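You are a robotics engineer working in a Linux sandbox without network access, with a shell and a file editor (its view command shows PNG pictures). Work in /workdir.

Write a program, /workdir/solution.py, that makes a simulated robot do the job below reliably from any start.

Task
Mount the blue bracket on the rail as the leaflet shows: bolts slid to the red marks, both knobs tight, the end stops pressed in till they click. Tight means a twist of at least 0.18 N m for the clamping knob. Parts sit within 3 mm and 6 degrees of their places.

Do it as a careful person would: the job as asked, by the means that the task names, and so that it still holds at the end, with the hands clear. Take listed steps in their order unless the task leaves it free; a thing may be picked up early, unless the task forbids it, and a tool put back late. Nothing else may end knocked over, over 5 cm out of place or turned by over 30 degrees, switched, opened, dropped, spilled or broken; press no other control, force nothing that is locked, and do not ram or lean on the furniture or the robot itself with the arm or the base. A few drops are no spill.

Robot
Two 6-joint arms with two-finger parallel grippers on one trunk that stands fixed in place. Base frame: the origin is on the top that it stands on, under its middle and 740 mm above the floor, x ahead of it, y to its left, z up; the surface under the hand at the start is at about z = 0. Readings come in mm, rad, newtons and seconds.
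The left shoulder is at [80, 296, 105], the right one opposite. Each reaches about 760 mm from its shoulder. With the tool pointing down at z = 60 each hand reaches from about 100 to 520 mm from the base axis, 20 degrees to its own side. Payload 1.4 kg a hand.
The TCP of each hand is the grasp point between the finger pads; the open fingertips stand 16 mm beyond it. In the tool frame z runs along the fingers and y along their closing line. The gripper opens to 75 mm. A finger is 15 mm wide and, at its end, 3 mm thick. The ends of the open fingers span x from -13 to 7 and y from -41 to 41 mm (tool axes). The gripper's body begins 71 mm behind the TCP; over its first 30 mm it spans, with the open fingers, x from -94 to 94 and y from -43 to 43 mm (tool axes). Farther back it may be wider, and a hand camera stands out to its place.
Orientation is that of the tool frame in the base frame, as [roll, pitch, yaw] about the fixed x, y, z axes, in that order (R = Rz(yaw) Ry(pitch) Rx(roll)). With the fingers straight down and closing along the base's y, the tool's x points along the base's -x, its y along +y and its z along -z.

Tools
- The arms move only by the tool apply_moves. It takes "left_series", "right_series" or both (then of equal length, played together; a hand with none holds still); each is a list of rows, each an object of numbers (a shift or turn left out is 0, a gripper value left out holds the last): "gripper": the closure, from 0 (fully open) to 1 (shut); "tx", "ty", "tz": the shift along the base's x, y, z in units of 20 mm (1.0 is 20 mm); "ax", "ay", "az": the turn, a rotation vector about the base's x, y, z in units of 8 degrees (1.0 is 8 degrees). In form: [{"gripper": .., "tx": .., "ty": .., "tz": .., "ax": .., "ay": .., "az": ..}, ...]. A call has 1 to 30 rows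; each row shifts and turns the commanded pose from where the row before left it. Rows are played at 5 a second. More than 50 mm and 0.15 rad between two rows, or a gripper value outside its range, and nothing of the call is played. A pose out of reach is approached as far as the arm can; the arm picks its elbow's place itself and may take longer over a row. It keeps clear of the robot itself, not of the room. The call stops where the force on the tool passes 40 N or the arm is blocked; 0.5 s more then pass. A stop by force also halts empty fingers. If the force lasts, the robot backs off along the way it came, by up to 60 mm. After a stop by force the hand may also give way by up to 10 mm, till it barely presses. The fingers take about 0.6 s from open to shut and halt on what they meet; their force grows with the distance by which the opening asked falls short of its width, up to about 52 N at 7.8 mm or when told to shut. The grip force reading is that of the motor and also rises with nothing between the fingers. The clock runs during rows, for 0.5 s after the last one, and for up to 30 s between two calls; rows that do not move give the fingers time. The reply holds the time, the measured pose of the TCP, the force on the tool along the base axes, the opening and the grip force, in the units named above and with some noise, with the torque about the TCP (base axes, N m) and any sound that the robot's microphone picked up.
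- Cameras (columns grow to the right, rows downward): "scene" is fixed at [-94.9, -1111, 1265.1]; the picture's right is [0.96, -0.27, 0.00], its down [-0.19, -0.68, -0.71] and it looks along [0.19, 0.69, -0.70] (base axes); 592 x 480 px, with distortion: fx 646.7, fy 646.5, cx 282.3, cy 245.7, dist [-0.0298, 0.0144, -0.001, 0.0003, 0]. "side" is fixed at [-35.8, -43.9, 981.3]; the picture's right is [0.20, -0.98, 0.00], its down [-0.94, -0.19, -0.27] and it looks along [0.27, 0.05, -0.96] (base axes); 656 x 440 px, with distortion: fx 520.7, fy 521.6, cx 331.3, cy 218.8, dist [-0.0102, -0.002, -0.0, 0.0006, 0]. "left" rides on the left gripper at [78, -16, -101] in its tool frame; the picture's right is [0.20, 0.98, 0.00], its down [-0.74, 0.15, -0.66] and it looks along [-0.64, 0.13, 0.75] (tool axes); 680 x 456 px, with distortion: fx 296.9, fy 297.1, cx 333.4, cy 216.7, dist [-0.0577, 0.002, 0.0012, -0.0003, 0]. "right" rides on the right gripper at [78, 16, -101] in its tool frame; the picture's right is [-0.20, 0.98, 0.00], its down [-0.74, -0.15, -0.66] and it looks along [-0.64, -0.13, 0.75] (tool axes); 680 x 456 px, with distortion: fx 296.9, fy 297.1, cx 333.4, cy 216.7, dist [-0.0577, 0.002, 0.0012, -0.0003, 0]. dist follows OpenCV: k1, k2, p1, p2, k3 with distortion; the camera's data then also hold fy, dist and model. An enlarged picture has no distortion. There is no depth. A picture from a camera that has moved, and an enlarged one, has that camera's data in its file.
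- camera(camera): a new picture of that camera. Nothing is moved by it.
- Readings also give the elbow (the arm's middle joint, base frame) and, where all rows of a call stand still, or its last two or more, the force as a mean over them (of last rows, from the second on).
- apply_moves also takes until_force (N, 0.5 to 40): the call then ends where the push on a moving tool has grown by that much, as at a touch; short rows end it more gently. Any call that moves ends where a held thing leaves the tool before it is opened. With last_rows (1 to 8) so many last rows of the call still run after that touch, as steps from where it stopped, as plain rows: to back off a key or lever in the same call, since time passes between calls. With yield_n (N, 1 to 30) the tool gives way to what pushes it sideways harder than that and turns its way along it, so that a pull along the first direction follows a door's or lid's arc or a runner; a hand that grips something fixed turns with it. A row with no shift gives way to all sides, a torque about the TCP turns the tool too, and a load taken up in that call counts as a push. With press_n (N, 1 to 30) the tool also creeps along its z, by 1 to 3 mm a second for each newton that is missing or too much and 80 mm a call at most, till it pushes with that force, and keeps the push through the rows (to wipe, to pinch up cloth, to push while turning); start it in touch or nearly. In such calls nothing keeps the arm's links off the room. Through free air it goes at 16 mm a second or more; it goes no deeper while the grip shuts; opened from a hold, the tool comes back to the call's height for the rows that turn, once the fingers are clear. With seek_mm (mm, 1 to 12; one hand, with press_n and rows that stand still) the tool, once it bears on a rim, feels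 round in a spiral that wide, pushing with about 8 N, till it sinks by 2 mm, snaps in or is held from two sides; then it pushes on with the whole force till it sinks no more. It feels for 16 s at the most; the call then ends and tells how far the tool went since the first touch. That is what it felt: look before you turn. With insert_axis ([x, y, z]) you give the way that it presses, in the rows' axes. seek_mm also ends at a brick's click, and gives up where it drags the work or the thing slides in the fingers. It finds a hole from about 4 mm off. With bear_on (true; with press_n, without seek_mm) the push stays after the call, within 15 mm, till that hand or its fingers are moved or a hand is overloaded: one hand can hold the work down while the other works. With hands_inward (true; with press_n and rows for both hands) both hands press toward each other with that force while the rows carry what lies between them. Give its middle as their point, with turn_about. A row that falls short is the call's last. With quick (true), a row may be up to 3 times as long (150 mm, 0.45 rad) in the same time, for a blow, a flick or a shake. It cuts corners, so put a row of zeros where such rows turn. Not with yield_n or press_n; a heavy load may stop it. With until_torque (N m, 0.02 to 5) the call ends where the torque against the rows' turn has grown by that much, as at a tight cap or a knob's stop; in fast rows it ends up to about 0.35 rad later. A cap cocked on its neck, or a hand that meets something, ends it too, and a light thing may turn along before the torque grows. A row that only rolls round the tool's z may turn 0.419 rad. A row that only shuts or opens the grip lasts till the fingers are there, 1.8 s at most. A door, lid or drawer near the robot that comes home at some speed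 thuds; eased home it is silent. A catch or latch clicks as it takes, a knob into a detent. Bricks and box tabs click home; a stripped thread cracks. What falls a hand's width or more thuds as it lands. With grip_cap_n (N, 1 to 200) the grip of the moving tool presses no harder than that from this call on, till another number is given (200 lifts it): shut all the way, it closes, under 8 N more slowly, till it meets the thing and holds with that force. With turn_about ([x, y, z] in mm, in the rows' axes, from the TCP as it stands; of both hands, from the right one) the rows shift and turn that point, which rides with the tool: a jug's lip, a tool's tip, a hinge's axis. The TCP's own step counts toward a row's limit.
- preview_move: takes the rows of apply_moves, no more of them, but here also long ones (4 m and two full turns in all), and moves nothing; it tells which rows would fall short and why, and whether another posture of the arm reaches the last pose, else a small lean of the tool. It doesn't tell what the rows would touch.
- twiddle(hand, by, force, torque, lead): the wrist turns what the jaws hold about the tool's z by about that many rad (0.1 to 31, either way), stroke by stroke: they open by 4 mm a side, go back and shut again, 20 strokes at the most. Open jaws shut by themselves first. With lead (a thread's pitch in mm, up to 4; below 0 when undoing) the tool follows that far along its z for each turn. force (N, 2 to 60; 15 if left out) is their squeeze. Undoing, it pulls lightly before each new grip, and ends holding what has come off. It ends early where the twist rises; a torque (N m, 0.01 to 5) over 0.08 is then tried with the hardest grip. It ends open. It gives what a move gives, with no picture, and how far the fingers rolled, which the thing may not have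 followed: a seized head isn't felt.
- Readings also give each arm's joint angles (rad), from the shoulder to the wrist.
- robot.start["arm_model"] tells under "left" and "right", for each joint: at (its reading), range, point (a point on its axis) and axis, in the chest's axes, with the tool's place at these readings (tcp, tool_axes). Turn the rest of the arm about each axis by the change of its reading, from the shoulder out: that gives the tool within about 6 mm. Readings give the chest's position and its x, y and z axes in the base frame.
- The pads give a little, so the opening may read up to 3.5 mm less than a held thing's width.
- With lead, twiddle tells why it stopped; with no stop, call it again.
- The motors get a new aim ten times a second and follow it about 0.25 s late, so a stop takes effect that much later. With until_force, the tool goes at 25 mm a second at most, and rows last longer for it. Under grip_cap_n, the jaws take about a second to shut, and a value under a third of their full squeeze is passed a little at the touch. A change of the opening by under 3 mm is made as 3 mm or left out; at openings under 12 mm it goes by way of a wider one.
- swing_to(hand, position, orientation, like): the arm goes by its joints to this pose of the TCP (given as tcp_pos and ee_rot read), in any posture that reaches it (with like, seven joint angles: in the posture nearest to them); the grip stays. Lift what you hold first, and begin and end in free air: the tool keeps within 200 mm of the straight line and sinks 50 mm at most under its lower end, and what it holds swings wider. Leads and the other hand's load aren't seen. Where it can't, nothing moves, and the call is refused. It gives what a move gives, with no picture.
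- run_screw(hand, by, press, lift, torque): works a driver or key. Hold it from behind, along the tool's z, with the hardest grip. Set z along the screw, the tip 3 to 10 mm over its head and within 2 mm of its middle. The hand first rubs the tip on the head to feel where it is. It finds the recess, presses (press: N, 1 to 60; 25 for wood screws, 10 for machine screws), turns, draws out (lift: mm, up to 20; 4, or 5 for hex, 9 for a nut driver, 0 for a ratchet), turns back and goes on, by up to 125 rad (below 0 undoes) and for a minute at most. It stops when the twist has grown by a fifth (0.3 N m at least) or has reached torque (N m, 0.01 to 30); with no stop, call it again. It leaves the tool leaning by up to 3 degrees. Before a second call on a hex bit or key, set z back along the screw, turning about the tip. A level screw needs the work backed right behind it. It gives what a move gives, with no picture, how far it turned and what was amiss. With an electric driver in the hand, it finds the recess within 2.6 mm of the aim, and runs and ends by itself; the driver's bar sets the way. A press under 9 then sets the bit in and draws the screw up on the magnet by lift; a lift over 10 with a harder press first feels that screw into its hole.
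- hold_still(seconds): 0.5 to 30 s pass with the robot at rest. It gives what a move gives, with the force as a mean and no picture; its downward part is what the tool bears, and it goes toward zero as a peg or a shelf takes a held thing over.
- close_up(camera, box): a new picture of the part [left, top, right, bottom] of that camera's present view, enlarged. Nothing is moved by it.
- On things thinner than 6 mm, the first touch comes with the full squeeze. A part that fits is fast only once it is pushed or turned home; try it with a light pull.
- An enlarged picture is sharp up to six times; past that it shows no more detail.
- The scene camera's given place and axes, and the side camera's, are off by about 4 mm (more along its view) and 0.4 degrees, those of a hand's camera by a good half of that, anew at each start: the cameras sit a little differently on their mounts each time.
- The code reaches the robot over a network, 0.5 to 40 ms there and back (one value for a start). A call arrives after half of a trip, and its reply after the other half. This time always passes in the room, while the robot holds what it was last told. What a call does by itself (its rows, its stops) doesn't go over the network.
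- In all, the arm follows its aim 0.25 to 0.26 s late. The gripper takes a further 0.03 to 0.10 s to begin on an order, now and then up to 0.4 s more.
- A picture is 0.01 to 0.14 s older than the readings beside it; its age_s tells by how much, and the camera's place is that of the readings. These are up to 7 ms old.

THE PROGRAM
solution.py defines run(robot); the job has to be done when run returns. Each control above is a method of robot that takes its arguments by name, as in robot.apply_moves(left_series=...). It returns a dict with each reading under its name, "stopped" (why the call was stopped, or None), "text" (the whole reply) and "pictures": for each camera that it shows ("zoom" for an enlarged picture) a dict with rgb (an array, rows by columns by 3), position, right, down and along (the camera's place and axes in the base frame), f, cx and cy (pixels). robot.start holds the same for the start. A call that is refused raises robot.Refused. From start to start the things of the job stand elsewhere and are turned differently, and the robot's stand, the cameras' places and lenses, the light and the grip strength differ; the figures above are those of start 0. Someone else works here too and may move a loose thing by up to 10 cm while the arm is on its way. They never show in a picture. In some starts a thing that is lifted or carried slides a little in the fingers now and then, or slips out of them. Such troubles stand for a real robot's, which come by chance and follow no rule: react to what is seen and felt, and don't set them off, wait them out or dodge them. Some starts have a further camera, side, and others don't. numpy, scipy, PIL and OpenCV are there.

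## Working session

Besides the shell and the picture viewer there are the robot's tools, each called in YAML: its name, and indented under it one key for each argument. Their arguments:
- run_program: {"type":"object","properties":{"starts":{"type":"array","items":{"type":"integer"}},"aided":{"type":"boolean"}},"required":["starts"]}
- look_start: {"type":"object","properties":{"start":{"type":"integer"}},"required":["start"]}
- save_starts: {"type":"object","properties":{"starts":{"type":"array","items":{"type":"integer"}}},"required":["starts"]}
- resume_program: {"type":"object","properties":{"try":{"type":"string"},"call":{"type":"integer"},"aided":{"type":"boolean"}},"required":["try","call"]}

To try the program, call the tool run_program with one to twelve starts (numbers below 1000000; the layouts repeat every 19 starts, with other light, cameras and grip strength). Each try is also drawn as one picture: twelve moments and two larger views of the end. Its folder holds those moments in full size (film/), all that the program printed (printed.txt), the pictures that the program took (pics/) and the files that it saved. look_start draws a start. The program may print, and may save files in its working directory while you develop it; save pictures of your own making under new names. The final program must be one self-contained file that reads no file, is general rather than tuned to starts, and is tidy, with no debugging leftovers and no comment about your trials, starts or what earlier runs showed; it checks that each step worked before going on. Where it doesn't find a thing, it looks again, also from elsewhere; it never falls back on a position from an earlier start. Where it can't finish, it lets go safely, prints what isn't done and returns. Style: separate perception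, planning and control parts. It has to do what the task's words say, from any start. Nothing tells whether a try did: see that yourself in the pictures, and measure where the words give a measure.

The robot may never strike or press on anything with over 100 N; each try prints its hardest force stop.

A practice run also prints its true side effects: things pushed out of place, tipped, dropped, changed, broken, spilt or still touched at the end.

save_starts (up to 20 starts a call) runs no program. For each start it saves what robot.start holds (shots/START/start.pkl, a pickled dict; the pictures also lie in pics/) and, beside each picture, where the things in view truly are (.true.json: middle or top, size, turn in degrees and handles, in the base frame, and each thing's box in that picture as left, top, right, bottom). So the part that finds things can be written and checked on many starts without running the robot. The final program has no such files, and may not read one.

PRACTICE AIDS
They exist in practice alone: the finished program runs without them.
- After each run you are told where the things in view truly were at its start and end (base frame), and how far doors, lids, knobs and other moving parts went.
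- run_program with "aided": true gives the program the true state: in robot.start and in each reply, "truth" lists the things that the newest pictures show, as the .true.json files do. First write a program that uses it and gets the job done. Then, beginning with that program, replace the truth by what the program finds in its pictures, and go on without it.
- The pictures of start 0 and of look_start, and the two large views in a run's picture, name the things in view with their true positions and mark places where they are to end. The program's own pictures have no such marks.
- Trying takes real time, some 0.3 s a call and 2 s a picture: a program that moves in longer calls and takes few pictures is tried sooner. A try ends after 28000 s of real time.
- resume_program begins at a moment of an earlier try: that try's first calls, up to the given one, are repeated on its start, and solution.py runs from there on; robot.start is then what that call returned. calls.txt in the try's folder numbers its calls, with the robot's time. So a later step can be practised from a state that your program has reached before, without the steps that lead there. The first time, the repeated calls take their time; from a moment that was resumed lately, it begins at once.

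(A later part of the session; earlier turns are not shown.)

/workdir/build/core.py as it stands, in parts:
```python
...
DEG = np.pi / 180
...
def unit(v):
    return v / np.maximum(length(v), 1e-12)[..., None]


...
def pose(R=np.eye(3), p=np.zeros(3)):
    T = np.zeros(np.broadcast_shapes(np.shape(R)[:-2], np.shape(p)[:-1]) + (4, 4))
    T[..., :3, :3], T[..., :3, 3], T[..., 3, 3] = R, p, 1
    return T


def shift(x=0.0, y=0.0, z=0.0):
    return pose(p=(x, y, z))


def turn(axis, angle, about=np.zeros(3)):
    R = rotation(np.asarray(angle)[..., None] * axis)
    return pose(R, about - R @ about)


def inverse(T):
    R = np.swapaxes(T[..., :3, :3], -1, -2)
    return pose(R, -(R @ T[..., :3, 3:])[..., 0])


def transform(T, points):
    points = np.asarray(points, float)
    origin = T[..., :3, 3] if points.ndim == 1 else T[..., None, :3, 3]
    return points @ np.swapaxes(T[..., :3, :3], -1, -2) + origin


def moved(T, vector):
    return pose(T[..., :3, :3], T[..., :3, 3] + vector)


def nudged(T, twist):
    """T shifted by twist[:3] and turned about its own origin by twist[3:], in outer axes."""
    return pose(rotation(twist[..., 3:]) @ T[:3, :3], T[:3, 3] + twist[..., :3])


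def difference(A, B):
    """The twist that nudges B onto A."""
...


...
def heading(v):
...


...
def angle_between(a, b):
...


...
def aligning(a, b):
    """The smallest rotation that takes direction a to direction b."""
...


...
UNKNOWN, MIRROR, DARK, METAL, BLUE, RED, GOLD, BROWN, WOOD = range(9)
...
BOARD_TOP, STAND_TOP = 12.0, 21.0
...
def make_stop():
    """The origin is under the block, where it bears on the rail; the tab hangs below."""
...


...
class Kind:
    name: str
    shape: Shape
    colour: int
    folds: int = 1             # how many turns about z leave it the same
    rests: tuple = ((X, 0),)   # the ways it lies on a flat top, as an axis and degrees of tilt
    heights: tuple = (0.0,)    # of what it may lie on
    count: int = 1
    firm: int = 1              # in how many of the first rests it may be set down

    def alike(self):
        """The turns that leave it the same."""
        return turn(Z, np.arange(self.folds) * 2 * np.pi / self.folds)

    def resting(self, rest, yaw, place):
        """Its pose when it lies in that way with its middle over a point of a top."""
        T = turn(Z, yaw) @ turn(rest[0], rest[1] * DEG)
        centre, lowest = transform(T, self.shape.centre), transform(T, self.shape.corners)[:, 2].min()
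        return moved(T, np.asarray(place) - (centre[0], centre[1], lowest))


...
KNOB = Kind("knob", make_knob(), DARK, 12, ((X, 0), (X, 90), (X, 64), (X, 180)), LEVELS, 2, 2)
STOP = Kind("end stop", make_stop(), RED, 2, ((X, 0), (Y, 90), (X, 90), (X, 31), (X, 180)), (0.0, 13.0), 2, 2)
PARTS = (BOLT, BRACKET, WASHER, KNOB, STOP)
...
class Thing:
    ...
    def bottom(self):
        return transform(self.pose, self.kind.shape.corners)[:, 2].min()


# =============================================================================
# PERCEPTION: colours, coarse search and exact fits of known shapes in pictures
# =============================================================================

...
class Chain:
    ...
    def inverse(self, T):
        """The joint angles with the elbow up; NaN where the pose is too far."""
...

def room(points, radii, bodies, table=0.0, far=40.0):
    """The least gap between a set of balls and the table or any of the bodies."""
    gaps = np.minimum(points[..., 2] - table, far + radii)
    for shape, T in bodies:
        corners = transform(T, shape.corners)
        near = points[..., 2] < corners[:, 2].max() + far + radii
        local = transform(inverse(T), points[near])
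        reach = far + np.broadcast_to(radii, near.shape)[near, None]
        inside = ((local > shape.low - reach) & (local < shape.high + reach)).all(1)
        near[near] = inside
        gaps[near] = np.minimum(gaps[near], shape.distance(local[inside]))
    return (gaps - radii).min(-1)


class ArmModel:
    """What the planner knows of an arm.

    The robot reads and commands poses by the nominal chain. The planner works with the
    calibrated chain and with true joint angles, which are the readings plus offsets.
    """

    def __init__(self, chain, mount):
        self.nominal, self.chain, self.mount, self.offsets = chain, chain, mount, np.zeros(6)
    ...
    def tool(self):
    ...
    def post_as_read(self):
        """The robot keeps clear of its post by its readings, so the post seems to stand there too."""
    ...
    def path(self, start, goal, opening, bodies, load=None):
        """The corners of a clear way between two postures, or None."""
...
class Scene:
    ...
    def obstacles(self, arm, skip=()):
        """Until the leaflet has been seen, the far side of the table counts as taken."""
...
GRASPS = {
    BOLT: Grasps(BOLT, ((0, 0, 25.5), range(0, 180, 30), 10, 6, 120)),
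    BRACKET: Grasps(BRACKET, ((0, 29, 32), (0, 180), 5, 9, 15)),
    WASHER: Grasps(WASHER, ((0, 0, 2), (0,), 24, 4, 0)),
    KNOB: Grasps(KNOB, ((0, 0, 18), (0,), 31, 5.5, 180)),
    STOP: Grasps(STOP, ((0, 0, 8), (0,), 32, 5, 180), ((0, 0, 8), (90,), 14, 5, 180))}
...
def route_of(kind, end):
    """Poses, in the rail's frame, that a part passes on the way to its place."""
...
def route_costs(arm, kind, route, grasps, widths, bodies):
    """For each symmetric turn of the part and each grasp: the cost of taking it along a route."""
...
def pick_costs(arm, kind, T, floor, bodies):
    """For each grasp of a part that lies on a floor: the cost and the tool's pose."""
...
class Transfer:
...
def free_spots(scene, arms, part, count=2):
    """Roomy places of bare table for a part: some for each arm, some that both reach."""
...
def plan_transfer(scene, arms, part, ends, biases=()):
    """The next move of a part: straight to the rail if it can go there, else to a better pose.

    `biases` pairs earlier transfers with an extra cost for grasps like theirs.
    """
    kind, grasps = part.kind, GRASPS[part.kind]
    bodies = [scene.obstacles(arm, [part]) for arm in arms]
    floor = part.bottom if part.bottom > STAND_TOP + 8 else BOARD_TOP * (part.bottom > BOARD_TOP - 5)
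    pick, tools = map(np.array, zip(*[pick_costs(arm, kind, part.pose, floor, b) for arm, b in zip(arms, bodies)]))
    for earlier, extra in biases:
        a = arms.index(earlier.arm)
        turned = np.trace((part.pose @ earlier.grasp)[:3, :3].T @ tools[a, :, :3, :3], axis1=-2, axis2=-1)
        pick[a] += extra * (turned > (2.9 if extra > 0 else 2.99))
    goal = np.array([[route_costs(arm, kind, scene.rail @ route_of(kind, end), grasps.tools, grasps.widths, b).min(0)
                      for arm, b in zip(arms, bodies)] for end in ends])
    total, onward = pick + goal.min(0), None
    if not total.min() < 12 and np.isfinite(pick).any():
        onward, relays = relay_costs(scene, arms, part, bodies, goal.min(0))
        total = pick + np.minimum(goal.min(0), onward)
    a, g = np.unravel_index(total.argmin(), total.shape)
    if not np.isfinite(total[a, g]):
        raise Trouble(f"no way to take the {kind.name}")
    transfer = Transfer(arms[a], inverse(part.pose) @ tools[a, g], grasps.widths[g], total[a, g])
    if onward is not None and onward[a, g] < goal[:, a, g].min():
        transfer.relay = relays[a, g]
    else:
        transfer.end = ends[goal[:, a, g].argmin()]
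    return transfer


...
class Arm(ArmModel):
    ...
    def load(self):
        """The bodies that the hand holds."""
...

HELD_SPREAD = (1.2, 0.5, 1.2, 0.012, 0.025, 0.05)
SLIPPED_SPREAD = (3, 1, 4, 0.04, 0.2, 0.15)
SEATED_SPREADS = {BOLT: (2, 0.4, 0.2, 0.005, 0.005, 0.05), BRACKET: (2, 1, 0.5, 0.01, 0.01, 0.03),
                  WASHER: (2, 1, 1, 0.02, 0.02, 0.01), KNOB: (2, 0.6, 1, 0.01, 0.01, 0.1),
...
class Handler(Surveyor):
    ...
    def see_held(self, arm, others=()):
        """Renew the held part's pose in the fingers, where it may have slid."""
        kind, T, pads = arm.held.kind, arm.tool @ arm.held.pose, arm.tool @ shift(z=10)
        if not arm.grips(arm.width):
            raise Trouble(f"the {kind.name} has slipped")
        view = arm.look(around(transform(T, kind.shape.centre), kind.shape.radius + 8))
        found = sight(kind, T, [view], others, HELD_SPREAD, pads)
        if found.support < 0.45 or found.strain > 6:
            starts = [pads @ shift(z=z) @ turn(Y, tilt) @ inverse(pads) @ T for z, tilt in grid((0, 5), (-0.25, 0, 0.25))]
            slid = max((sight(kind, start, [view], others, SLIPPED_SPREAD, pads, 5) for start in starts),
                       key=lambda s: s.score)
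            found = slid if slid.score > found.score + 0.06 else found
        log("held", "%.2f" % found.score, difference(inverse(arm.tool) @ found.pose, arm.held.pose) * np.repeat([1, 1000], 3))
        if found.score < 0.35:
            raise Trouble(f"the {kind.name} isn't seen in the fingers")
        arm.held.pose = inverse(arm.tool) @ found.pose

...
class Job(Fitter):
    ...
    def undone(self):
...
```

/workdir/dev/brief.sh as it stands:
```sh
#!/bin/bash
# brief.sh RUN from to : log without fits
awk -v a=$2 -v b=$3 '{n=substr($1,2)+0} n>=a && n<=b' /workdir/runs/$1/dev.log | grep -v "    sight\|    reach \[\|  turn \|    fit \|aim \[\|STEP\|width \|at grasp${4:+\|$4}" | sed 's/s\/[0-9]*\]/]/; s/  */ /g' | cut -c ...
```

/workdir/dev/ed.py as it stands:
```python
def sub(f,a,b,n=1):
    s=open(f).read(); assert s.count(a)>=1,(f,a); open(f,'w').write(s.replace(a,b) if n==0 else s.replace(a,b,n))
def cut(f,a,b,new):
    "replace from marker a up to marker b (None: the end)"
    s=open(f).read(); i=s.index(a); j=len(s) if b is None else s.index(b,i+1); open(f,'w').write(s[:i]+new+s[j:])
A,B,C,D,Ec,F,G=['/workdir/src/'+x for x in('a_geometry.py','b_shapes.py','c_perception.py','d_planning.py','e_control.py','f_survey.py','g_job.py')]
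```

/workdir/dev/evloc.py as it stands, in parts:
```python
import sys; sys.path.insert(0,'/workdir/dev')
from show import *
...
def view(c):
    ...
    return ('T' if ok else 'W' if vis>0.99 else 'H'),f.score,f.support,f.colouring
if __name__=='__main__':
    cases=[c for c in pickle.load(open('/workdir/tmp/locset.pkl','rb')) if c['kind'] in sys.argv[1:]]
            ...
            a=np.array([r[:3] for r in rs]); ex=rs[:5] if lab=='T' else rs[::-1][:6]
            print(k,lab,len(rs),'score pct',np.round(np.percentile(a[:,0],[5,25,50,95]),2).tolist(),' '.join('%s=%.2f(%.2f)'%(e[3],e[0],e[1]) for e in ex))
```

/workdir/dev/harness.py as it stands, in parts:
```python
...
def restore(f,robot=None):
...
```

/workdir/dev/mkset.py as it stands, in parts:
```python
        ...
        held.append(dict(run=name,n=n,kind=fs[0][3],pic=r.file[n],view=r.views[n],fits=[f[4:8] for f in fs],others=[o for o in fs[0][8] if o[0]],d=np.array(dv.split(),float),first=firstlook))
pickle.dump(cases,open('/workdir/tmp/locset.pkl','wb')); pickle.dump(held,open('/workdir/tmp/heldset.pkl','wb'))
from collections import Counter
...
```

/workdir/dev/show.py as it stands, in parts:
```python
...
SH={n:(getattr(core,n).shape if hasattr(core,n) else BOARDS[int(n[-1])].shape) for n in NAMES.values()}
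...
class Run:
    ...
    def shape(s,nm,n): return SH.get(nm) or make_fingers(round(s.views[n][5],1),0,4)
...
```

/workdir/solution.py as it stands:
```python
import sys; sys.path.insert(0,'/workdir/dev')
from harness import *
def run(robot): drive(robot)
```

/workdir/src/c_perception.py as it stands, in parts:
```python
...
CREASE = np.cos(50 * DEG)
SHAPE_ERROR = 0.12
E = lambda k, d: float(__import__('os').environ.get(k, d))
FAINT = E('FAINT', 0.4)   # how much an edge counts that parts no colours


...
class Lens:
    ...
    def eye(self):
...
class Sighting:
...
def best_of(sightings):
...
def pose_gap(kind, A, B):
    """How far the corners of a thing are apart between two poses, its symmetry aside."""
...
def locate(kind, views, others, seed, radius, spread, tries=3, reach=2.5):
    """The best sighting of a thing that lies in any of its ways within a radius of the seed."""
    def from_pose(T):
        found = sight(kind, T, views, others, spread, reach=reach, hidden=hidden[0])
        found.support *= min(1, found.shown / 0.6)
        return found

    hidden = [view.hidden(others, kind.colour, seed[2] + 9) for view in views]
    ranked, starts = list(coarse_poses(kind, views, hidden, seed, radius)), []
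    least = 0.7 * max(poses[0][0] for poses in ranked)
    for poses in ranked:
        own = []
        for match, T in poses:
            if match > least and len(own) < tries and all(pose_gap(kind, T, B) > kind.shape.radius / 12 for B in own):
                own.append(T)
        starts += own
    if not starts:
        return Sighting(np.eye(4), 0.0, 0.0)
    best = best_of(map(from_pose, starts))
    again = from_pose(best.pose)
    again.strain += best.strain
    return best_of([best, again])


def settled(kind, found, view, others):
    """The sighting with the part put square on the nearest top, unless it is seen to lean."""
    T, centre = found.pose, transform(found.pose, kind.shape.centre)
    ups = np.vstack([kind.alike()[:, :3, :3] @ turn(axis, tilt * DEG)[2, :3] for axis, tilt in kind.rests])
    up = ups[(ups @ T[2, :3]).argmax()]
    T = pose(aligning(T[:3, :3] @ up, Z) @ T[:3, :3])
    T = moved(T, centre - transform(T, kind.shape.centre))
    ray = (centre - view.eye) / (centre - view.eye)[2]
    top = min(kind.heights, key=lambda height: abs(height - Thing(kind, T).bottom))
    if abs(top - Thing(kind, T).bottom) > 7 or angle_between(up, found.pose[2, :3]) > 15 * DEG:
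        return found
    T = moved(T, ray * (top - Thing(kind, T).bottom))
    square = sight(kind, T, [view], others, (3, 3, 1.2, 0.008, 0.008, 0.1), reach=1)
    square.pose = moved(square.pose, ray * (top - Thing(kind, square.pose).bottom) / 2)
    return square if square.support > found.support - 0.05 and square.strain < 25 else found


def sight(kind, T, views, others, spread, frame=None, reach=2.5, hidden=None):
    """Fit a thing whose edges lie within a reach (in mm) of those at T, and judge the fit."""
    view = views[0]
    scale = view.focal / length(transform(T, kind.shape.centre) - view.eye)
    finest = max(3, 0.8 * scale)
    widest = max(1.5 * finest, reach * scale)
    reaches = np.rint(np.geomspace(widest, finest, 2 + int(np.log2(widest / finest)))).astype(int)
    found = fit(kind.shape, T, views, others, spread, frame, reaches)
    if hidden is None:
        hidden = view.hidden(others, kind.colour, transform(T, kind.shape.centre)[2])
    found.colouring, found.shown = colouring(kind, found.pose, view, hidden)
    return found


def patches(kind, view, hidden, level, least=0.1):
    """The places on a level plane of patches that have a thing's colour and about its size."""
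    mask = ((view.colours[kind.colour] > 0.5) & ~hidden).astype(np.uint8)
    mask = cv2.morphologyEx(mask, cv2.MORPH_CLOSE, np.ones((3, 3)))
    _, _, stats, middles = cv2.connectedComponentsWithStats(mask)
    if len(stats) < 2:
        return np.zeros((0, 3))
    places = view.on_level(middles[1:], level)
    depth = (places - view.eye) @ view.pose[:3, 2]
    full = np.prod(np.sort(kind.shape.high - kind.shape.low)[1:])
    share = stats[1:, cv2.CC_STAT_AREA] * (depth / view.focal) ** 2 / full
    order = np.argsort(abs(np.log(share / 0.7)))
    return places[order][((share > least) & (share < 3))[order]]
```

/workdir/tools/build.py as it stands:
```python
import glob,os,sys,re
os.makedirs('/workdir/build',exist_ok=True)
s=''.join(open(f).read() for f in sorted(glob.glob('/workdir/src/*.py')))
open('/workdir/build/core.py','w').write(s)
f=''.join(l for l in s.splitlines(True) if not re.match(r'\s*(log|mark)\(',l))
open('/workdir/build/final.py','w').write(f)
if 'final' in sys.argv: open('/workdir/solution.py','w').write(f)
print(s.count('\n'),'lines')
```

View /workdir/tmp/b.png

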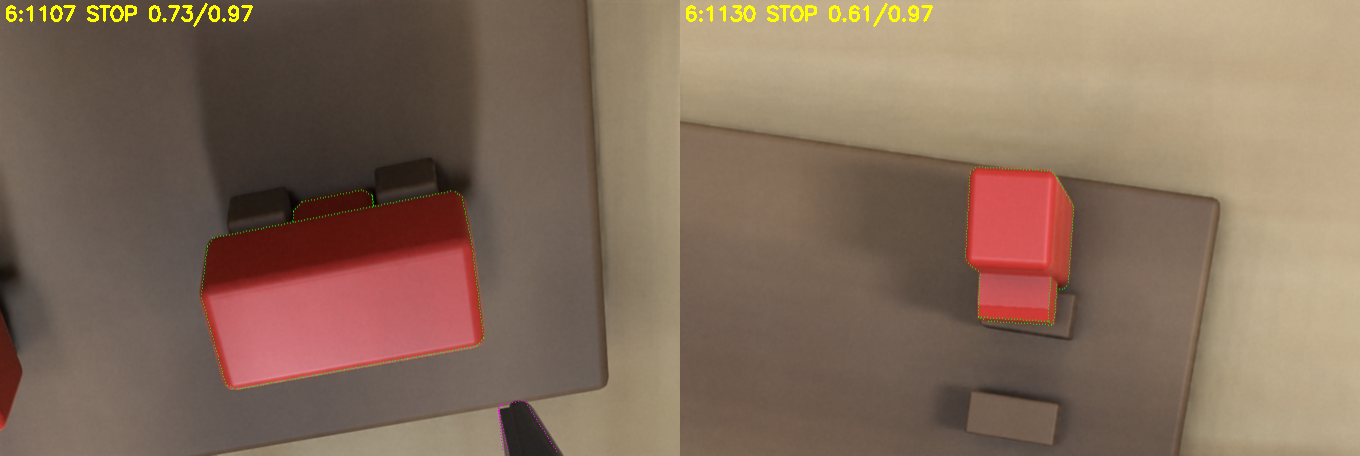

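```bash
cd /workdir
cat > tmp/e1.py <<'EOF'
import sys; sys.path.insert(0,'/workdir/dev')
from ed import *
s=open(D).read(); i=s.index("def room("); j=s.index("class ArmModel"); room=s[i:j]; open(D,'w').write(s[:i]+s[j:])
s=open(A).read().rstrip('\n')+'\n\n\n'+room.rstrip('\n')+'\n'; open(A,'w').write(s)
sub(C,'''        found.support *= min(1, found.shown / 0.6)
        return found
''','''        core = transform(found.pose, 0.7 * kind.shape.corners + 0.3 * kind.shape.centre)
        found.support *= min(1, found.shown / 0.6) * (room(core, 0, others, -np.inf) > -1.5)
        return found
''')
sub(C,'''    again = from_pose(best.pose)
    again.strain += best.strain
    return best_of([best, again])
''','''    again = best_of(from_pose(best.pose @ twin) for twin in (np.eye(4), *kind.twins))
    again.strain += best.strain
    return best_of([best, again])
''')
sub(B,"it may be set down\n","it may be set down\n    twins: tuple = ()          # turns that leave most of its outline the same\n")
sub(B,'''STOP = Kind("end stop", make_stop(), RED, 2, ((X, 0), (Y, 90), (X, 90), (X, 31), (X, 180)), (0.0, 13.0), 2, 2)''',
'''STOP = Kind("end stop", make_stop(), RED, 2, ((X, 0), (Y, 90), (X, 90), (X, 31), (X, 180)), (0.0, 13.0), 2, 2,
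            tuple(turn(Y, np.array([90, 180, 270]) * DEG, 7.5 * Z)))''')
sub(C,"def patches(",'''def in_fingers(kind, T, view, others, pads):
    """The sighting of a part that is held at T, unless it is clearly seen to have slid or swung between the pads."""
    found = sight(kind, T, [view], others, HELD_SPREAD, pads)
    if found.support > E('HS',0.5) and found.strain < 6:
        return found
    slides = [shift(x, 0, z) @ turn(Y, tilt) for (x, z), tilt in itertools.product(
        ((0, 0), (0, 5), (0, -5), (4, 0), (-4, 0)), (-0.25, 0, 0.25))]
    slid = best_of(sight(kind, pads @ slide @ inverse(pads) @ T, [view], others, SLIPPED_SPREAD, pads, 4)
                   for slide in slides)
    again = sight(kind, slid.pose, [view], others, HELD_SPREAD, pads)
    gap = pose_gap(kind, again.pose, found.pose)
    return again if again.score > found.score + 0.03 + E('HG',0.01) * gap else found


def patches(''')
sub(C,"SHAPE_ERROR = 0.12\n","SHAPE_ERROR = 0.12\nHELD_SPREAD = (1.2, 0.5, 1.2, 0.012, 0.025, 0.05)\nSLIPPED_SPREAD = (3, 1, 4, 0.04, 0.2, 0.15)\n")
sub(G,"HELD_SPREAD = (1.2, 0.5, 1.2, 0.012, 0.025, 0.05)\nSLIPPED_SPREAD = (3, 1, 4, 0.04, 0.2, 0.15)\n","")
cut(G,"        found = sight(kind, T, [view], others, HELD_SPREAD, pads)",'        log("held"',"        found = in_fingers(kind, T, view, others, pads)\n")
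EOF
python tmp/e1.py && python tools/build.py && cat > dev/evheld.py <<'EOF'
"""evheld.py KIND [perturb]: first looks after a grasp"""
import sys; sys.path.insert(0,'/workdir/dev')
from evloc import *
def prior(h,v):
    sc=lambda f:f[1]+0.4*f[2]-0.005*min(f[3],16)
    f=h['fits']; b=max(f[1:],key=sc) if len(f)>1 else f[0]; b=b if sc(b)>sc(f[0])+0.06 else f[0]
    return v.tool@nudged(inverse(v.tool)@b[0],-h['d']/np.repeat([1,1000],3))
def one(a):
    i,h,pert=a; v=view(h); kind=getattr(core,h['kind']); pads=v.tool@shift(z=10); T=prior(h,v); others=[(SH[a],T) for a,T in h['others']]
    t=time.process_time(); f=in_fingers(kind,T,v,others,pads); t=time.process_time()-t
    d=difference(inverse(v.tool)@f.pose,inverse(v.tool)@T); e=None
    if pert:
        r=np.random.default_rng(i); P=pads@shift(r.uniform(-3,3),0,r.uniform(-6,6))@turn(Y,r.uniform(-.3,.3))@inverse(pads)@f.pose
        g=in_fingers(kind,P,v,others,pads); e=(pose_gap(kind,g.pose,f.pose),g.score,g.support)
    return f.score,f.support,d,t,e
if __name__=='__main__':
    H=[h for h in pickle.load(open('/workdir/tmp/heldset.pkl','rb')) if h['kind']==sys.argv[1] and h['first']]
    res=Pool(2).map(one,[(i,h,len(sys.argv)>2) for i,h in enumerate(H)])
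    print(len(H),'support pct',np.round(np.percentile([r[1] for r in res],[0,10,50,90]),2).tolist(),'time %.2f'%np.mean([r[3] for r in res]))
    for h,r in zip(H,res):
        nm=h['run'][2:].replace('_start','/')+':%d'%h['n']
        if abs(r[2][:3]).max()>2.5 or abs(r[2][3:]).max()>0.1 or r[0]<0.5: print('  moved',nm,'%.2f(%.2f)'%r[:2],np.round(r[2]*np.repeat([1,1000],3)).astype(int).tolist())
    if len(sys.argv)>2: print('  perturbed gaps',np.round(np.percentile([r[4][0] for r in res],[50,75,90]),1).tolist(),[(h['run'][2:].replace('_start','/')+':%d'%h['n'],'%.1f %.2f/%.2f'%(r[4][0],r[4][1],r[0])) for h,r in zip(H,res) if r[4][0]>3])
EOF
for k in BOLT KNOB STOP WASHER BRACKET; do echo $k; python dev/evheld.py $k 1; done
```

```text
2325 lines
BOLT
71 support pct [0.27, 0.36, 0.42, 0.53] time 0.51
  moved 6/0:247 0.49(0.49) [-1, 0, 1, 7, -13, -5]
  moved 6/3:328 0.43(0.44) [-1, 0, -1, 1, 4, -15]
  moved 7/1:152 0.70(0.36) [5, 1, -2, 0, 24, 54]
  moved 7/1:252 0.64(0.38) [-2, 1, -4, -5, 21, 6]
  moved 7/1:449 0.49(0.46) [0, 0, 0, 0, -4, 0]
  moved 7/10:587 0.73(0.41) [0, 0, 4, -12, 21, 1]
  moved 7/13:273 0.38(0.28) [-6, 3, -10, -26, -195, -136]
  moved 7/13:359 0.34(0.27) [-10, 2, -9, -13, -302, -87]
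  moved 7/18:280 0.65(0.53) [-3, 0, 0, 0, 15, -5]
  moved 7/18:561 0.46(0.32) [0, 0, 0, 11, 5, 2]
  moved 7/18:583 0.49(0.40) [0, 0, 1, 6, -6, 3]
  moved 7/18:601 0.47(0.39) [0, 0, 2, 7, -7, -7]
  moved 7/18:1195 0.38(0.36) [1, 0, 1, 0, 19, -5]
  moved 7/2:478 0.52(0.52) [-3, 0, 1, -3, -20, 11]
  perturbed gaps [1.2, 2.4, 5.6] [('6/0:179', '3.0 0.64/0.61'), ('6/3:328', '12.7 0.42/0.43'), ('7/1:130', '5.3 0.70/0.70'), ('7/1:233', '5.1 0.69/0.78'), ('7/1:373', '16.8 0.57/0.55'), ('7/10:130', '15.8 0.67/0.69'), ('7/10:504', '9.6 0.67/0.64'), ('7/12:173', '3.5 0.91/0.88'), ('7/13:273', '5.6 0.43/0.38'), ('7/13:359', '7.2 0.48/0.34'), ('7/18:436', '4.0 0.68/0.67'), ('7/18:1195', '22.6 0.40/0.38'), ('7/18:1217', '4.0 0.78/0.85'), ('7/6:248', '4.4 0.73/0.73'), ('7/8:182', '6.5 0.67/0.68')]
KNOB
24 support pct [0.38, 0.45, 0.53, 0.57] time 0.49
  moved 6/4:761 0.78(0.50) [2, 0, -4, -20, -21, -4]
  moved 7/8:447 0.66(0.54) [3, -1, -1, 1, 16, 18]
  perturbed gaps [0.5, 0.8, 2.4] [('7/8:447', '4.1 0.73/0.66'), ('7/8:469', '8.3 0.64/0.76')]
STOP
24 support pct [0.59, 0.69, 0.78, 0.83] time 0.12
  moved 6/4:1213 1.08(0.70) [0, 0, 4, 0, 6, -4]
  moved 7/1:1315 1.01(0.63) [-2, 1, 8, 68, -172, 203]
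  moved 7/10:1433 1.13(0.76) [-6, 0, 6, 0, -204, -3]
  moved 7/8:1401 1.14(0.77) [5, 0, -2, 2, 0, 6]
  perturbed gaps [1.3, 2.5, 3.5] [('6/4:1241', '3.0 1.14/1.07'), ('7/10:1433', '3.4 1.05/1.13'), ('7/18:2196', '4.5 1.00/1.23'), ('7/6:1145', '3.6 1.03/1.09'), ('7/9:1298', '4.1 1.15/0.95')]
WASHER
28 support pct [0.51, 0.53, 0.59, 0.64] time 0.05
  moved 7/6:460 0.95(0.62) [3, 0, 1, 12, -38, -14]
  perturbed gaps [0.8, 1.4, 3.2] [('7/1:528', '3.2 0.85/0.87'), ('7/13:693', '3.2 0.90/0.92'), ('7/17:395', '3.5 0.87/0.90'), ('7/17:432', '3.4 0.85/0.90')]
BRACKET
13 support pct [0.54, 0.56, 0.66, 0.7] time 0.03
  perturbed gaps [0.1, 0.2, 0.4] []
```

```bash
cd /workdir && cat > tmp/e1.py <<'EOF'
import sys; sys.path.insert(0,'/workdir/dev')
from ed import *
sub(C,'''    gap = pose_gap(kind, again.pose, found.pose)
    return again if again.score > found.score + 0.03 + E('HG',0.01) * gap else found
''','''    clearly = 0.03 + 0.01 * pose_gap(kind, again.pose, found.pose)
    return again if again.score > found.score + clearly and again.support > found.support + clearly / 2 else found
''')
sub(C,"E('HS',0.5)","0.45")
sub(G,"        if found.score < 0.35:\n","        if max(found.score, found.support) < 0.28:\n")
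EOF
python tmp/e1.py && python tools/build.py && sed -i "s/ and h\['first'\]\]/ and (h['first'] or os.environ.get('ALL'))]/" dev/evheld.py && ALL=1 python dev/evheld.py BOLT | awk '{print}' | grep -v "\[-\?[0-2], -\?[0-2], -\?[0-2], " | head -50
```

```text
2325 lines
389 support pct [0.25, 0.38, 0.49, 0.56] time 0.24
  moved 7/1:152 0.70(0.36) [5, 1, -2, 0, 24, 54]
  moved 7/1:252 0.64(0.38) [-2, 1, -4, -5, 21, 6]
  moved 7/10:420 0.72(0.45) [3, -1, 2, 19, 21, 0]
  moved 7/10:434 0.68(0.43) [2, 0, 4, 10, -5, 20]
  moved 7/10:508 0.70(0.45) [2, 0, 5, 10, 48, 21]
  moved 7/10:523 0.90(0.58) [4, -2, -3, 42, 287, 14]
  moved 7/10:527 0.86(0.54) [6, -1, -4, 34, 296, 38]
  moved 7/10:532 0.82(0.50) [6, -1, -4, 33, 295, 38]
  moved 7/10:587 0.73(0.41) [0, 0, 4, -12, 21, 1]
  moved 7/18:280 0.65(0.53) [-3, 0, 0, 0, 15, -5]
  moved 7/2:478 0.52(0.52) [-3, 0, 1, -3, -20, 11]
```

```bash
cd /workdir && cat > dev/why.py <<'EOF'
"""why.py RUN call KIND: explains the plan for the loose parts of a kind"""
import sys; sys.path.insert(0,'/workdir/dev')
from show import *
core.log=lambda *a:None
job=restore('/workdir/runs/%s/step%s.pkl'%(sys.argv[1],sys.argv[2])); kind=getattr(core,sys.argv[3]); sc,arms=job.scene,job.arms
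ends=[e for k,e in job.undone() if k is kind]
print('rail',sc.rail[:2,3],heading(sc.rail[:3,0])/DEG,'ends',ends,'boards',[(b.pose[:2,3],round(heading(b.pose[:3,0])/DEG)) for b in sc.boards],'leaflet',sc.leaflet.pose[:2,3],round(heading(sc.leaflet.pose[:3,0])/DEG))
for part in [p for p in sc.loose if p.kind is kind]:
    print('part',part.centre,'bottom %.1f'%part.bottom,'z',part.pose[:3,2],'x',part.pose[:3,0])
    floor=BOARD_TOP*(part.bottom>BOARD_TOP-5)
    for arm in arms:
        b=sc.obstacles(arm,[part]); c,t=pick_costs(arm,kind,part.pose,floor,b); c0,_=pick_costs(arm,kind,part.pose,floor,[]); g=GRASPS[kind]
        goal=[route_costs(arm,kind,sc.rail@route_of(kind,e),g.tools,g.widths,b).min(0) for e in ends]
        print('  ',arm.side,'picks',np.isfinite(c).sum(),'of',np.isfinite(c0).sum(),'w/o bodies; min %.1f'%c.min(),'goal',[(int(np.isfinite(x).sum()),round(float(x.min()),1)) for x in goal],'post as read',arm.post_as_read()[1][:3,3])
    print('   spots',[s[:2].tolist() for s in free_spots(sc,arms,part)])
    t0=time.time()
    try: t=plan_transfer(sc,arms,part,ends); print('   plan',t.arm.side,'%.1f'%t.cost,t.end,None if t.relay is None else t.relay[:3,3],'%.1fs'%(time.time()-t0))
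    except Trouble as e: print('  ',e)
EOF
for s in 2 13 17 7 15; do echo "== $s"; grep "TROUBLE" runs/027_start$s/dev.log | sed 's/ [0-9]*s\/[0-9]*\]//' | awk '{k=$0; sub(/^\[[0-9]* /,"",k); if(!(k in f)){f[k]=$1; o[++n]=k}; c[k]++} END{for(i=1;i<=n;i++) print f[o[i]],c[o[i]]"x",o[i]}'; done; python dev/why.py 027_start6 1184 STOP
```

```text
== 2
[262 1x TROUBLE the bolt doesn't enter the slot
[297 3x TROUBLE the bolt isn't where it was
[340 20x TROUBLE no way to take the bolt
[485 1x TROUBLE no clear way for the left arm
[948 1x TROUBLE no bolt was found
== 13
[197 1x TROUBLE the bolt isn't where it was
[231 1x TROUBLE no way to take the bolt
[273 1x TROUBLE the bolt isn't seen in the fingers
[411 3x TROUBLE the bolt doesn't enter the slot
[766 20x TROUBLE the knob isn't where it was
== 17
[163 2x TROUBLE no way to take the bolt
[453 2x TROUBLE the left arm stopped: out of reach
[503 22x TROUBLE the knob isn't where it was
== 7
[378 21x TROUBLE no bolt was found
[395 4x TROUBLE no way to take the bolt
[617 1x TROUBLE the right arm stopped: stopped in row 9 (right hand): the held thing left the tool; the commanded pose is now the measured one
== 15
[173 1x TROUBLE the bolt doesn't enter the slot
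[264 25x TROUBLE the bolt isn't seen clearly
rail [268.5 -78.4] 149.3970021477463 ends [-1] boards [(array([268.1, 179.3]), 106), (array([ 264.9, -342.2]), 90)] leaflet [ 461.9 -101.1] -83
```

```bash
cd /workdir && ls runs/027_start6/step11*; python dev/why.py 027_start6 1201 STOP;  dev/brief.sh 027_start2 262 345 "held\|slid" | head -30; dev/brief.sh 027_start13 180 235 "held\|slid" | head -20; dev/brief.sh 027_start17 120 200 "held\|slid" | head -20; dev/brief.sh 027_start15 225 265 "held\|slid" | head -24
```

```text
runs/027_start6/step1104.pkl
runs/027_start6/step1112.pkl
runs/027_start6/step1130.pkl
runs/027_start6/step1163.pkl
runs/027_start6/step1182.pkl
runs/027_start6/step1184.pkl
rail [268.5 -78.4] 149.3970021477463 ends [-1] boards [(array([268.1, 179.3]), 106), (array([ 264.9, -342.2]), 90)] leaflet [ 461.9 -101.1] -83
[262 441] TROUBLE the bolt doesn't enter the slot
[281 482] locate BOLT pic 281 sup 0.57 col 0.89 strain 0.6 score 0.92 [295.1 486.6 17.7] tilt 1.4 0.3s
[281 482] settled BOLT pic 281 sup 0.52 col 0.90 strain 2.4 score 0.87 [294.9 486.6 16.3] tilt 0.7 0.0s
[294 509] plan bolt left 24.2 end 0 lean 3 [362.6 304.9 56.7] [ 87.7 100. 16.7]
[297 523] locate BOLT pic 297 sup 0.00 col 0.00 strain 0.0 score 0.00 [ 0. 0. 16.] tilt 0.0 0.1s
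[297 523] TROUBLE the bolt isn't where it was
[314 559] locate BOLT pic 314 sup 0.41 col 0.68 strain 1.5 score 0.68 [377. 231.8 5.4] tilt 94.4 0.2s
[314 559] settled BOLT pic 314 sup 0.39 col 0.68 strain 0.4 score 0.66 [377. 231.9 5.8] tilt 93.9 0.0s
[314 559] plan bolt left 24.5 end 0 lean 11 [383. 230.2 56.7] [ 86.2 100. 16.7]
[317 575] locate BOLT pic 317 sup 0.49 col 0.56 strain 0.8 score 0.71 [378.3 232.3 6.3] tilt 94.0 0.2s
[317 575] settled BOLT pic 317 sup 0.49 col 0.56 strain 0.2 score 0.71 [378.5 232.3 6.1] tilt 93.8 0.0s
[317 575] plan bolt left 22.9 end 0 lean 11 [384.5 230.6 56.7] [ 86.2 100. 16.7]
[335 624] locate BOLT pic 335 sup 0.51 col 0.53 strain 0.2 score 0.72 [77.6 99.2 5.5] tilt 94.4 0.3s
[335 624] settled BOLT pic 335 sup 0.51 col 0.53 strain 0.5 score 0.72 [77.4 99.1 5.8] tilt 94.0 0.0s
[335 624] plan bolt right 15.0 end 0 lean 34 [93.3 98.8 56.4] [ 425.7 -297.4 30.8]
[340 648] locate BOLT pic 340 sup 0.44 col 0.78 strain 1.6 score 0.74 [78.1 98.9 1.8] tilt 92.6 0.3s
[340 648] settled BOLT pic 340 sup 0.44 col 0.78 strain 1.6 score 0.74 [78.1 98.9 1.8] tilt 92.6 0.0s
[340 648] TROUBLE no way to take the bolt
[192 349] locate BOLT pic 192 sup 0.40 col 0.52 strain 1.9 score 0.60 [246.2 -87.8 0.4] tilt 89.3 0.3s
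[192 349] settled BOLT pic 192 sup 0.47 col 0.50 strain 0.3 score 0.67 [241. -87.5 5.7] tilt 93.8 0.0s
[192 349] plan bolt left 14.7 end 0 lean 34 [225.1 -87.7 56.4] [302.6 -95.7 30.8]
[197 375] locate BOLT pic 197 sup 0.00 col 0.00 strain 0.0 score 0.00 [ 0. 0. 16.] tilt 0.0 0.1s
[197 375] TROUBLE the bolt isn't where it was
[216 417] locate BOLT pic 216 sup 0.37 col 0.66 strain 2.8 score 0.62 [ 333.5 -107.9 4.9] tilt 93.4 0.2s
[217 417] locate BOLT pic 217 sup 0.05 col 0.00 strain 0.1 score 0.04 [ 329. -260.1 14.6] tilt 106.6 0.2s
[218 417] locate BOLT pic 218 sup 0.05 col 0.13 strain 0.1 score 0.10 [ 78.5 -209.9 14.3] tilt 106.9 0.2s
[221 421] locate BOLT pic 221 sup 0.40 col 0.60 strain 2.0 score 0.63 [ 333.8 -108.1 5. ] tilt 93.9 0.2s
[222 421] locate BOLT pic 222 sup 0.12 col 0.17 strain 0.2 score 0.19 [ 50.8 -214.1 11.8] tilt 93.4 0.3s
[223 421] locate BOLT pic 223 sup 0.47 col 0.00 strain 1.2 score 0.46 [ 306.5 -229.7 23.5] tilt 4.0 0.2s
[226 424] locate BOLT pic 226 sup 0.47 col 0.74 strain 2.4 score 0.75 [ 334.2 -109.4 3.8] tilt 91.3 0.2s
[226 424] settled BOLT pic 226 sup 0.47 col 0.74 strain 2.4 score 0.75 [ 334.2 -109.4 3.8] tilt 91.3 0.0s
[226 424] plan bolt left 21.3 end 0 lean 24 [ 320. -109. 56.8] [312.6 -95.7 30.8]
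[231 449] locate BOLT pic 231 sup 0.49 col 0.76 strain 0.9 score 0.80 [ 333.1 -109.9 1.5] tilt 90.5 0.2s
[231 449] settled BOLT pic 231 sup 0.49 col 0.76 strain 0.9 score 0.80 [ 333.1 -109.9 1.5] tilt 90.5 0.0s
[231 449] TROUBLE no way to take the bolt
[120 195] locate BOLT pic 120 sup 0.45 col 0.84 strain 1.7 score 0.78 [303.4 351.2 26.4] tilt 0.6 0.3s
[120 195] settled BOLT pic 120 sup 0.45 col 0.83 strain 0.5 score 0.78 [302.9 350.2 28. ] tilt 0.3 0.0s
[125 207] locate WASHER pic 125 sup 0.63 col 0.80 strain 5.7 score 0.92 [210.9 287.8 21.4] tilt 4.6 0.0s
[125 207] settled WASHER pic 125 sup 0.59 col 0.79 strain 4.2 score 0.88 [210.7 286.7 23.5] tilt 0.3 0.0s
[129 218] locate BOARD0 pic 124 sup 0.32 col 0.43 strain 0.5 score 0.48 [237.9 267.8 6.1] tilt 0.2 0.2s
[129 218] locate BOARD1 pic 124 sup 0.22 col 0.41 strain 1.0 score 0.38 [235. 273.9 5.3] tilt 0.1 0.2s
[129 218] locate BOARD0 pic 97 sup 0.39 col 0.44 strain 0.5 score 0.56 [ 260.2 -236.7 5.8] tilt 0.0 0.2s
[129 218] locate BOARD1 pic 97 sup 0.55 col 0.56 strain 0.8 score 0.77 [ 265. -241.6 5.7] tilt 0.0 0.2s
[129 218] plan bolt left 2.1 end -1 lean 0 [301.9 350.5 87.5] None
[132 226] locate BOLT pic 132 sup 0.54 col 0.80 strain 0.5 score 0.86 [304.5 349.8 30.1] tilt 1.1 0.2s
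[132 226] settled BOLT pic 132 sup 0.54 col 0.80 strain 2.8 score 0.84 [305.4 349.7 28.4] tilt 0.7 0.0s
[132 226] plan bolt left 0.6 end -1 lean 1 [304.4 349.7 87.9] None
[158 273] short -0.3347329579794902
[163 278] mounted bolt -1 0.77 [ 0.2 -0.3 0. 1.6 0.9 2.1]
[163 278] DONE bolt -1
[163 278] TROUBLE no way to take the bolt
[180 316] locate BOLT pic 180 sup 0.31 col 0.51 strain 0.7 score 0.51 [ 281.8 -103.4 22. ] tilt 3.5 0.2s
[181 316] locate BOLT pic 181 sup 0.06 col 0.00 strain 0.5 score 0.06 [ 311.4 -176.3 10.6] tilt 92.4 0.2s
[182 316] locate BOLT pic 182 sup 0.22 col 0.48 strain 2.0 score 0.40 [ 96.1 -366. 14.5] tilt 102.1 0.2s
[183 316] locate BOLT pic 183 sup 0.02 col 0.24 strain 0.1 score 0.11 [ 91.2 -224.1 20.8] tilt 0.5 0.2s
[231 410] short -2.331636754617513
[234 412] short -1.729093056200611
[237 414] short 0.8979905976662579
[240 416] short 0.08333103132828512
[245 421] mounted bolt 1 0.91 [ 0. -0.6 0.1 2.8 -0.2 -5.7]
[245 421] DONE bolt 1
[245 421] plan bolt left 28.8 end 0 lean 2 [167.2 429.4 56.6] [302.7 -24.2 16.6]
[249 442] locate BOLT pic 249 sup 0.56 col 0.56 strain 0.1 score 0.78 [169.5 425.5 9. ] tilt 105.8 0.2s
[249 442] settled BOLT pic 249 sup 0.55 col 0.56 strain 1.2 score 0.77 [169.4 425.5 8.9] tilt 106.2 0.0s
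[249 442] plan bolt left 21.3 end 0 lean 39 [166.1 441. 56.2] [340. 471.5 30.8]
[252 455] locate BOLT pic 252 sup 0.41 col 0.75 strain 1.2 score 0.71 [168.1 423.1 3.3] tilt 107.6 0.3s
[252 455] settled BOLT pic 252 sup 0.41 col 0.74 strain 0.4 score 0.71 [168.4 424.5 9. ] tilt 106.9 0.0s
[252 455] plan bolt left 28.7 end 0 lean 2 [166.5 432.7 56.7] [302.7 -24.2 16.6]
[255 469] locate BOLT pic 255 sup 0.55 col 0.58 strain 0.1 score 0.78 [169.2 425.7 8.8] tilt 105.9 0.2s
[255 469] settled BOLT pic 255 sup 0.54 col 0.57 strain 0.9 score 0.77 [169.2 425.6 8.8] tilt 106.3 0.0s
[255 469] plan bolt left 21.5 end 0 lean 39 [165.8 441.1 56.2] [340. 471.5 30.8]
[258 483] locate BOLT pic 258 sup 0.41 col 0.76 strain 1.2 score 0.71 [168.2 422.8 3.5] tilt 107.7 0.3s
[258 483] settled BOLT pic 258 sup 0.41 col 0.74 strain 0.5 score 0.70 [168.4 424.2 9. ] tilt 106.9 0.0s
[258 483] plan bolt left 28.7 end 0 lean 2 [166.5 432.4 56.7] [302.7 -24.2 16.6]
[261 497] locate BOLT pic 261 sup 0.54 col 0.57 strain 0.1 score 0.77 [169.2 425.8 8.9] tilt 105.9 0.2s
[261 497] settled BOLT pic 261 sup 0.53 col 0.57 strain 1.1 score 0.75 [169.2 425.8 8.9] tilt 106.2 0.0s
[261 497] plan bolt left 21.4 end 0 lean 39 [165.8 441.3 56.2] [340. 471.5 30.8]
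[264 512] locate BOLT pic 264 sup 0.40 col 0.76 strain 1.2 score 0.70 [168.3 422.9 3.4] tilt 107.7 0.3s
[264 512] settled BOLT pic 264 sup 0.41 col 0.74 strain 0.5 score 0.70 [168.5 424.3 9. ] tilt 106.9 0.0s
```

```bash
cd /workdir && cat > tmp/e1.py <<'EOF'
import sys; sys.path.insert(0,'/workdir/dev')
from ed import *
cut(C,"def settled(","def sight(",'''def settled(kind, found, view, others):
    """The sighting with the part put square on the nearest top, unless it is seen to lean.

    A misfit in height is shared between the two things in doubt: the part's distance and the camera's height.
    """
    T, centre = found.pose, transform(found.pose, kind.shape.centre)
    ups = np.vstack([kind.alike()[:, :3, :3] @ turn(axis, tilt * DEG)[2, :3] for axis, tilt in kind.rests])
    up = ups[(ups @ T[2, :3]).argmax()]
    T = pose(aligning(T[:3, :3] @ up, Z) @ T[:3, :3])
    T = moved(T, centre - transform(T, kind.shape.centre))
    top = min(kind.heights, key=lambda height: abs(height - Thing(kind, T).bottom))
    if abs(top - Thing(kind, T).bottom) > 8 or angle_between(up, found.pose[2, :3]) > 15 * DEG:
        return found
    square, ray = sight(kind, T, [view], others, (3, 3, 3, 0.008, 0.008, 0.1), reach=1.5), unit(centre - view.eye)
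    best = square if square.support > found.support - 0.06 else found
    best.pose = moved(best.pose, ray * ray[2] / (ray[2] ** 2 + 0.25) * (top - Thing(kind, best.pose).bottom))
    return best


''')
sub(B,'''        return transform(self.pose, self.kind.shape.corners)[:, 2].min()''','''        return transform(self.pose, self.kind.shape.corners)[:, 2].min()

    @property
    def floor(self):
        """The height of what it lies on: the table, a board or the rail."""
        return self.bottom if self.bottom > STAND_TOP + 8 else BOARD_TOP * (self.bottom > BOARD_TOP / 2)''')
sub(D,'''    floor = part.bottom if part.bottom > STAND_TOP + 8 else BOARD_TOP * (part.bottom > BOARD_TOP - 5)
    pick, tools = map(np.array, zip(*[pick_costs(arm, kind, part.pose, floor, b) for arm, b in zip(arms, bodies)]))
''','''    T = moved(part.pose, max(part.floor - part.bottom, 0) * Z)
    pick, tools = map(np.array, zip(*[pick_costs(arm, kind, T, part.floor, b) for arm, b in zip(arms, bodies)]))
''')
sub(D,"turned = np.trace((part.pose @ earlier.grasp)","turned = np.trace((T @ earlier.grasp)")
sub(D,"Transfer(arms[a], inverse(part.pose) @ tools[a, g]","Transfer(arms[a], inverse(T) @ tools[a, g]")
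sub('/workdir/dev/why.py',"for p in sc.loose if","for p in sc.loose+job.lost if")
sub('/workdir/dev/why.py',"floor=BOARD_TOP*(part.bottom>BOARD_TOP-5)","floor=part.floor; part.pose=moved(part.pose,max(floor-part.bottom,0)*Z)")
EOF
python tmp/e1.py && python tools/build.py && python dev/why.py 027_start6 1184 STOP; python dev/why.py 027_start2 340 BOLT;  python dev/why.py 027_start13 231 BOLT; python dev/why.py 027_start17 163 BOLT; python dev/why.py 027_start15 264 BOLT; python dev/why.py 027_start7 395 BOLT
```

```text
2332 lines
rail [268.5 -78.4] 149.3970021477463 ends [-1] boards [(array([268.1, 179.3]), 106), (array([ 264.9, -342.2]), 90)] leaflet [ 461.9 -101.1] -83
part [ 300.1 -420.4   29.3] bottom 13.2 z [ 1. -0.  0.] x [ 0.  1. -0.]
   left picks 0 of 0 w/o bodies; min inf goal [(3, 4.4)] post as read [ 17.   16.7 -10.6]
   right picks 9 of 9 w/o bodies; min 1.0 goal [(8, 2.5)] post as read [-21.9  37.   -9.2]
   spots [[410.0, 230.0], [390.0, 300.0], [290.0, -540.0], [230.0, -590.0], [130.0, 100.0], [80.0, -110.0]]
   no way to take the end stop
rail [233.9  -9.4] 5.363838747770434 ends [-1, 1] boards [(array([ 266.8, -242.8]), 91), (array([253.8, 300.5]), 74)] leaflet [419.6 124.9] -96
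part [294.9 486.6  16.3] bottom 0.1 z [-0. -0.  1.] x [-0.6  0.8  0. ]
   left picks 67 of 70 w/o bodies; min 0.7 goal [(29, 1.3), (26, 1.5)] post as read [-2.7 -9.2 -6.9]
   right picks 0 of 0 w/o bodies; min inf goal [(30, 1.3), (26, 1.4)] post as read [  9.3 -27.   -1.6]
   spots [[290.0, 490.0], [360.0, 470.0], [430.0, -280.0], [420.0, -210.0], [80.0, 100.0], [200.0, 120.0]]
   plan left 2.1 -1 None 0.4s
part [78.1 98.9  1.8] bottom -4.7 z [ 1. -0. -0.] x [-0.  0. -1.]
   left picks 15 of 15 w/o bodies; min 2.0 goal [(29, 1.3), (26, 1.5)] post as read [-2.7 -9.2 -6.9]
   right picks 16 of 17 w/o bodies; min 2.0 goal [(30, 1.3), (26, 1.4)] post as read [  9.3 -27.   -1.6]
   spots [[160.0, 530.0], [200.0, 120.0], [430.0, -290.0], [290.0, -440.0], [80.0, 100.0], [60.0, -100.0]]
   plan right 14.7 0 [ 425.7 -297.4   30.8] 8.9s
rail [235.9  40. ] -3.743711321513997 ends [-1, 1] boards [(array([ 265.5, -291.4]), 90), (array([268.9, 238.7]), 93)] leaflet [440.5  -4.1] -98
part [326.5 255.6  27.8] bottom 11.8 z [ 0. -0.  1.] x [-0.1  1.   0. ]
   left picks 72 of 79 w/o bodies; min 0.7 goal [(36, 1.3), (29, 1.4)] post as read [ 1.3  6.3 -0.6]
   right picks 6 of 6 w/o bodies; min 1.9 goal [(30, 1.4), (21, 1.9)] post as read [-2.3 -7.4 -2.7]
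   spots [[420.0, 310.0], [330.0, 440.0], [240.0, -90.0], [310.0, -100.0], [110.0, -80.0], [180.0, -50.0]]
   plan left 2.0 -1 None 0.4s
part [ 333.1 -109.9    1.5] bottom -5.4 z [-1.  0. -0.] x [ 0.  0. -1.]
   left picks 8 of 8 w/o bodies; min 2.5 goal [(36, 1.3), (29, 1.4)] post as read [ 1.3  6.3 -0.6]
   right picks 9 of 9 w/o bodies; min 1.8 goal [(30, 1.4), (21, 1.9)] post as read [-2.3 -7.4 -2.7]
   spots [[330.0, 440.0], [420.0, 340.0], [320.0, -100.0], [240.0, -90.0], [110.0, -80.0], [180.0, -50.0]]
   plan left 13.6 0 [416.8 345.5  33.3] 9.7s
rail [224.3   5.4] -49.616449191999685 ends [1] boards [(array([238. , 267.8]), 72), (array([ 265. , -241.6]), 90)] leaflet [463.8  94. ] -99
part [284.  -99.2   5.9] bottom 0.0 z [-0.4 -0.9 -0.1] x [ 0.   0.1 -1. ]
   left picks 0 of 4 w/o bodies; min inf goal [(21, 1.9)] post as read [ 9.8 25.2 -3.5]
   right picks 0 of 8 w/o bodies; min inf goal [(32, 1.3)] post as read [-0.8 -3.  -6.9]
   spots [[340.0, 80.0], [360.0, 150.0], [260.0, -450.0], [250.0, -520.0], [120.0, -60.0], [70.0, -110.0]]
   no way to take the bolt
rail [195.8 115.1] -3.5704348139290176 ends [-1] boards [(array([210. , 284.7]), 90), (array([ 215.7, -243.4]), 90)] leaflet [420.7 110.4] -96
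part [168.5 424.3   9. ] bottom 0.1 z [-0.2  0.9 -0.3] x [-1.  -0.2  0. ]
   left picks 7 of 7 w/o bodies; min 1.8 goal [(35, 1.3)] post as read [ 3.3  3.4 -3.4]
   right picks 0 of 0 w/o bodies; min inf goal [(15, 2.1)] post as read [-15.3  12.3   0.7]
   spots [[270.0, 480.0], [340.0, 480.0], [170.0, -20.0], [240.0, -30.0], [110.0, -60.0], [310.0, -20.0]]
   plan left 28.7 0 [302.7 -24.2  16.6] 9.8s
rail [192.2  -2.2] -40.221453452077576 ends [1] boards [(array([240.2, 327.1]), 113), (array([ 265.8, -241.7]), 90)] leaflet [451.8 130.2] -103
part [256.6 -46.9  47. ] bottom 41.0 z [-0.6 -0.8 -0.1] x [ 0.  0. -1.]
   left picks 0 of 9 w/o bodies; min inf goal [(26, 1.6)] post as read [ 1.7 -2.8 -7.1]
   right picks 0 of 7 w/o bodies; min inf goal [(35, 1.3)] post as read [-0.5 -1.2 -6.6]
   spots [[320.0, 70.0], [260.0, 120.0], [270.0, -440.0], [340.0, -440.0], [100.0, -100.0], [90.0, -30.0]]
   no way to take the bolt
```

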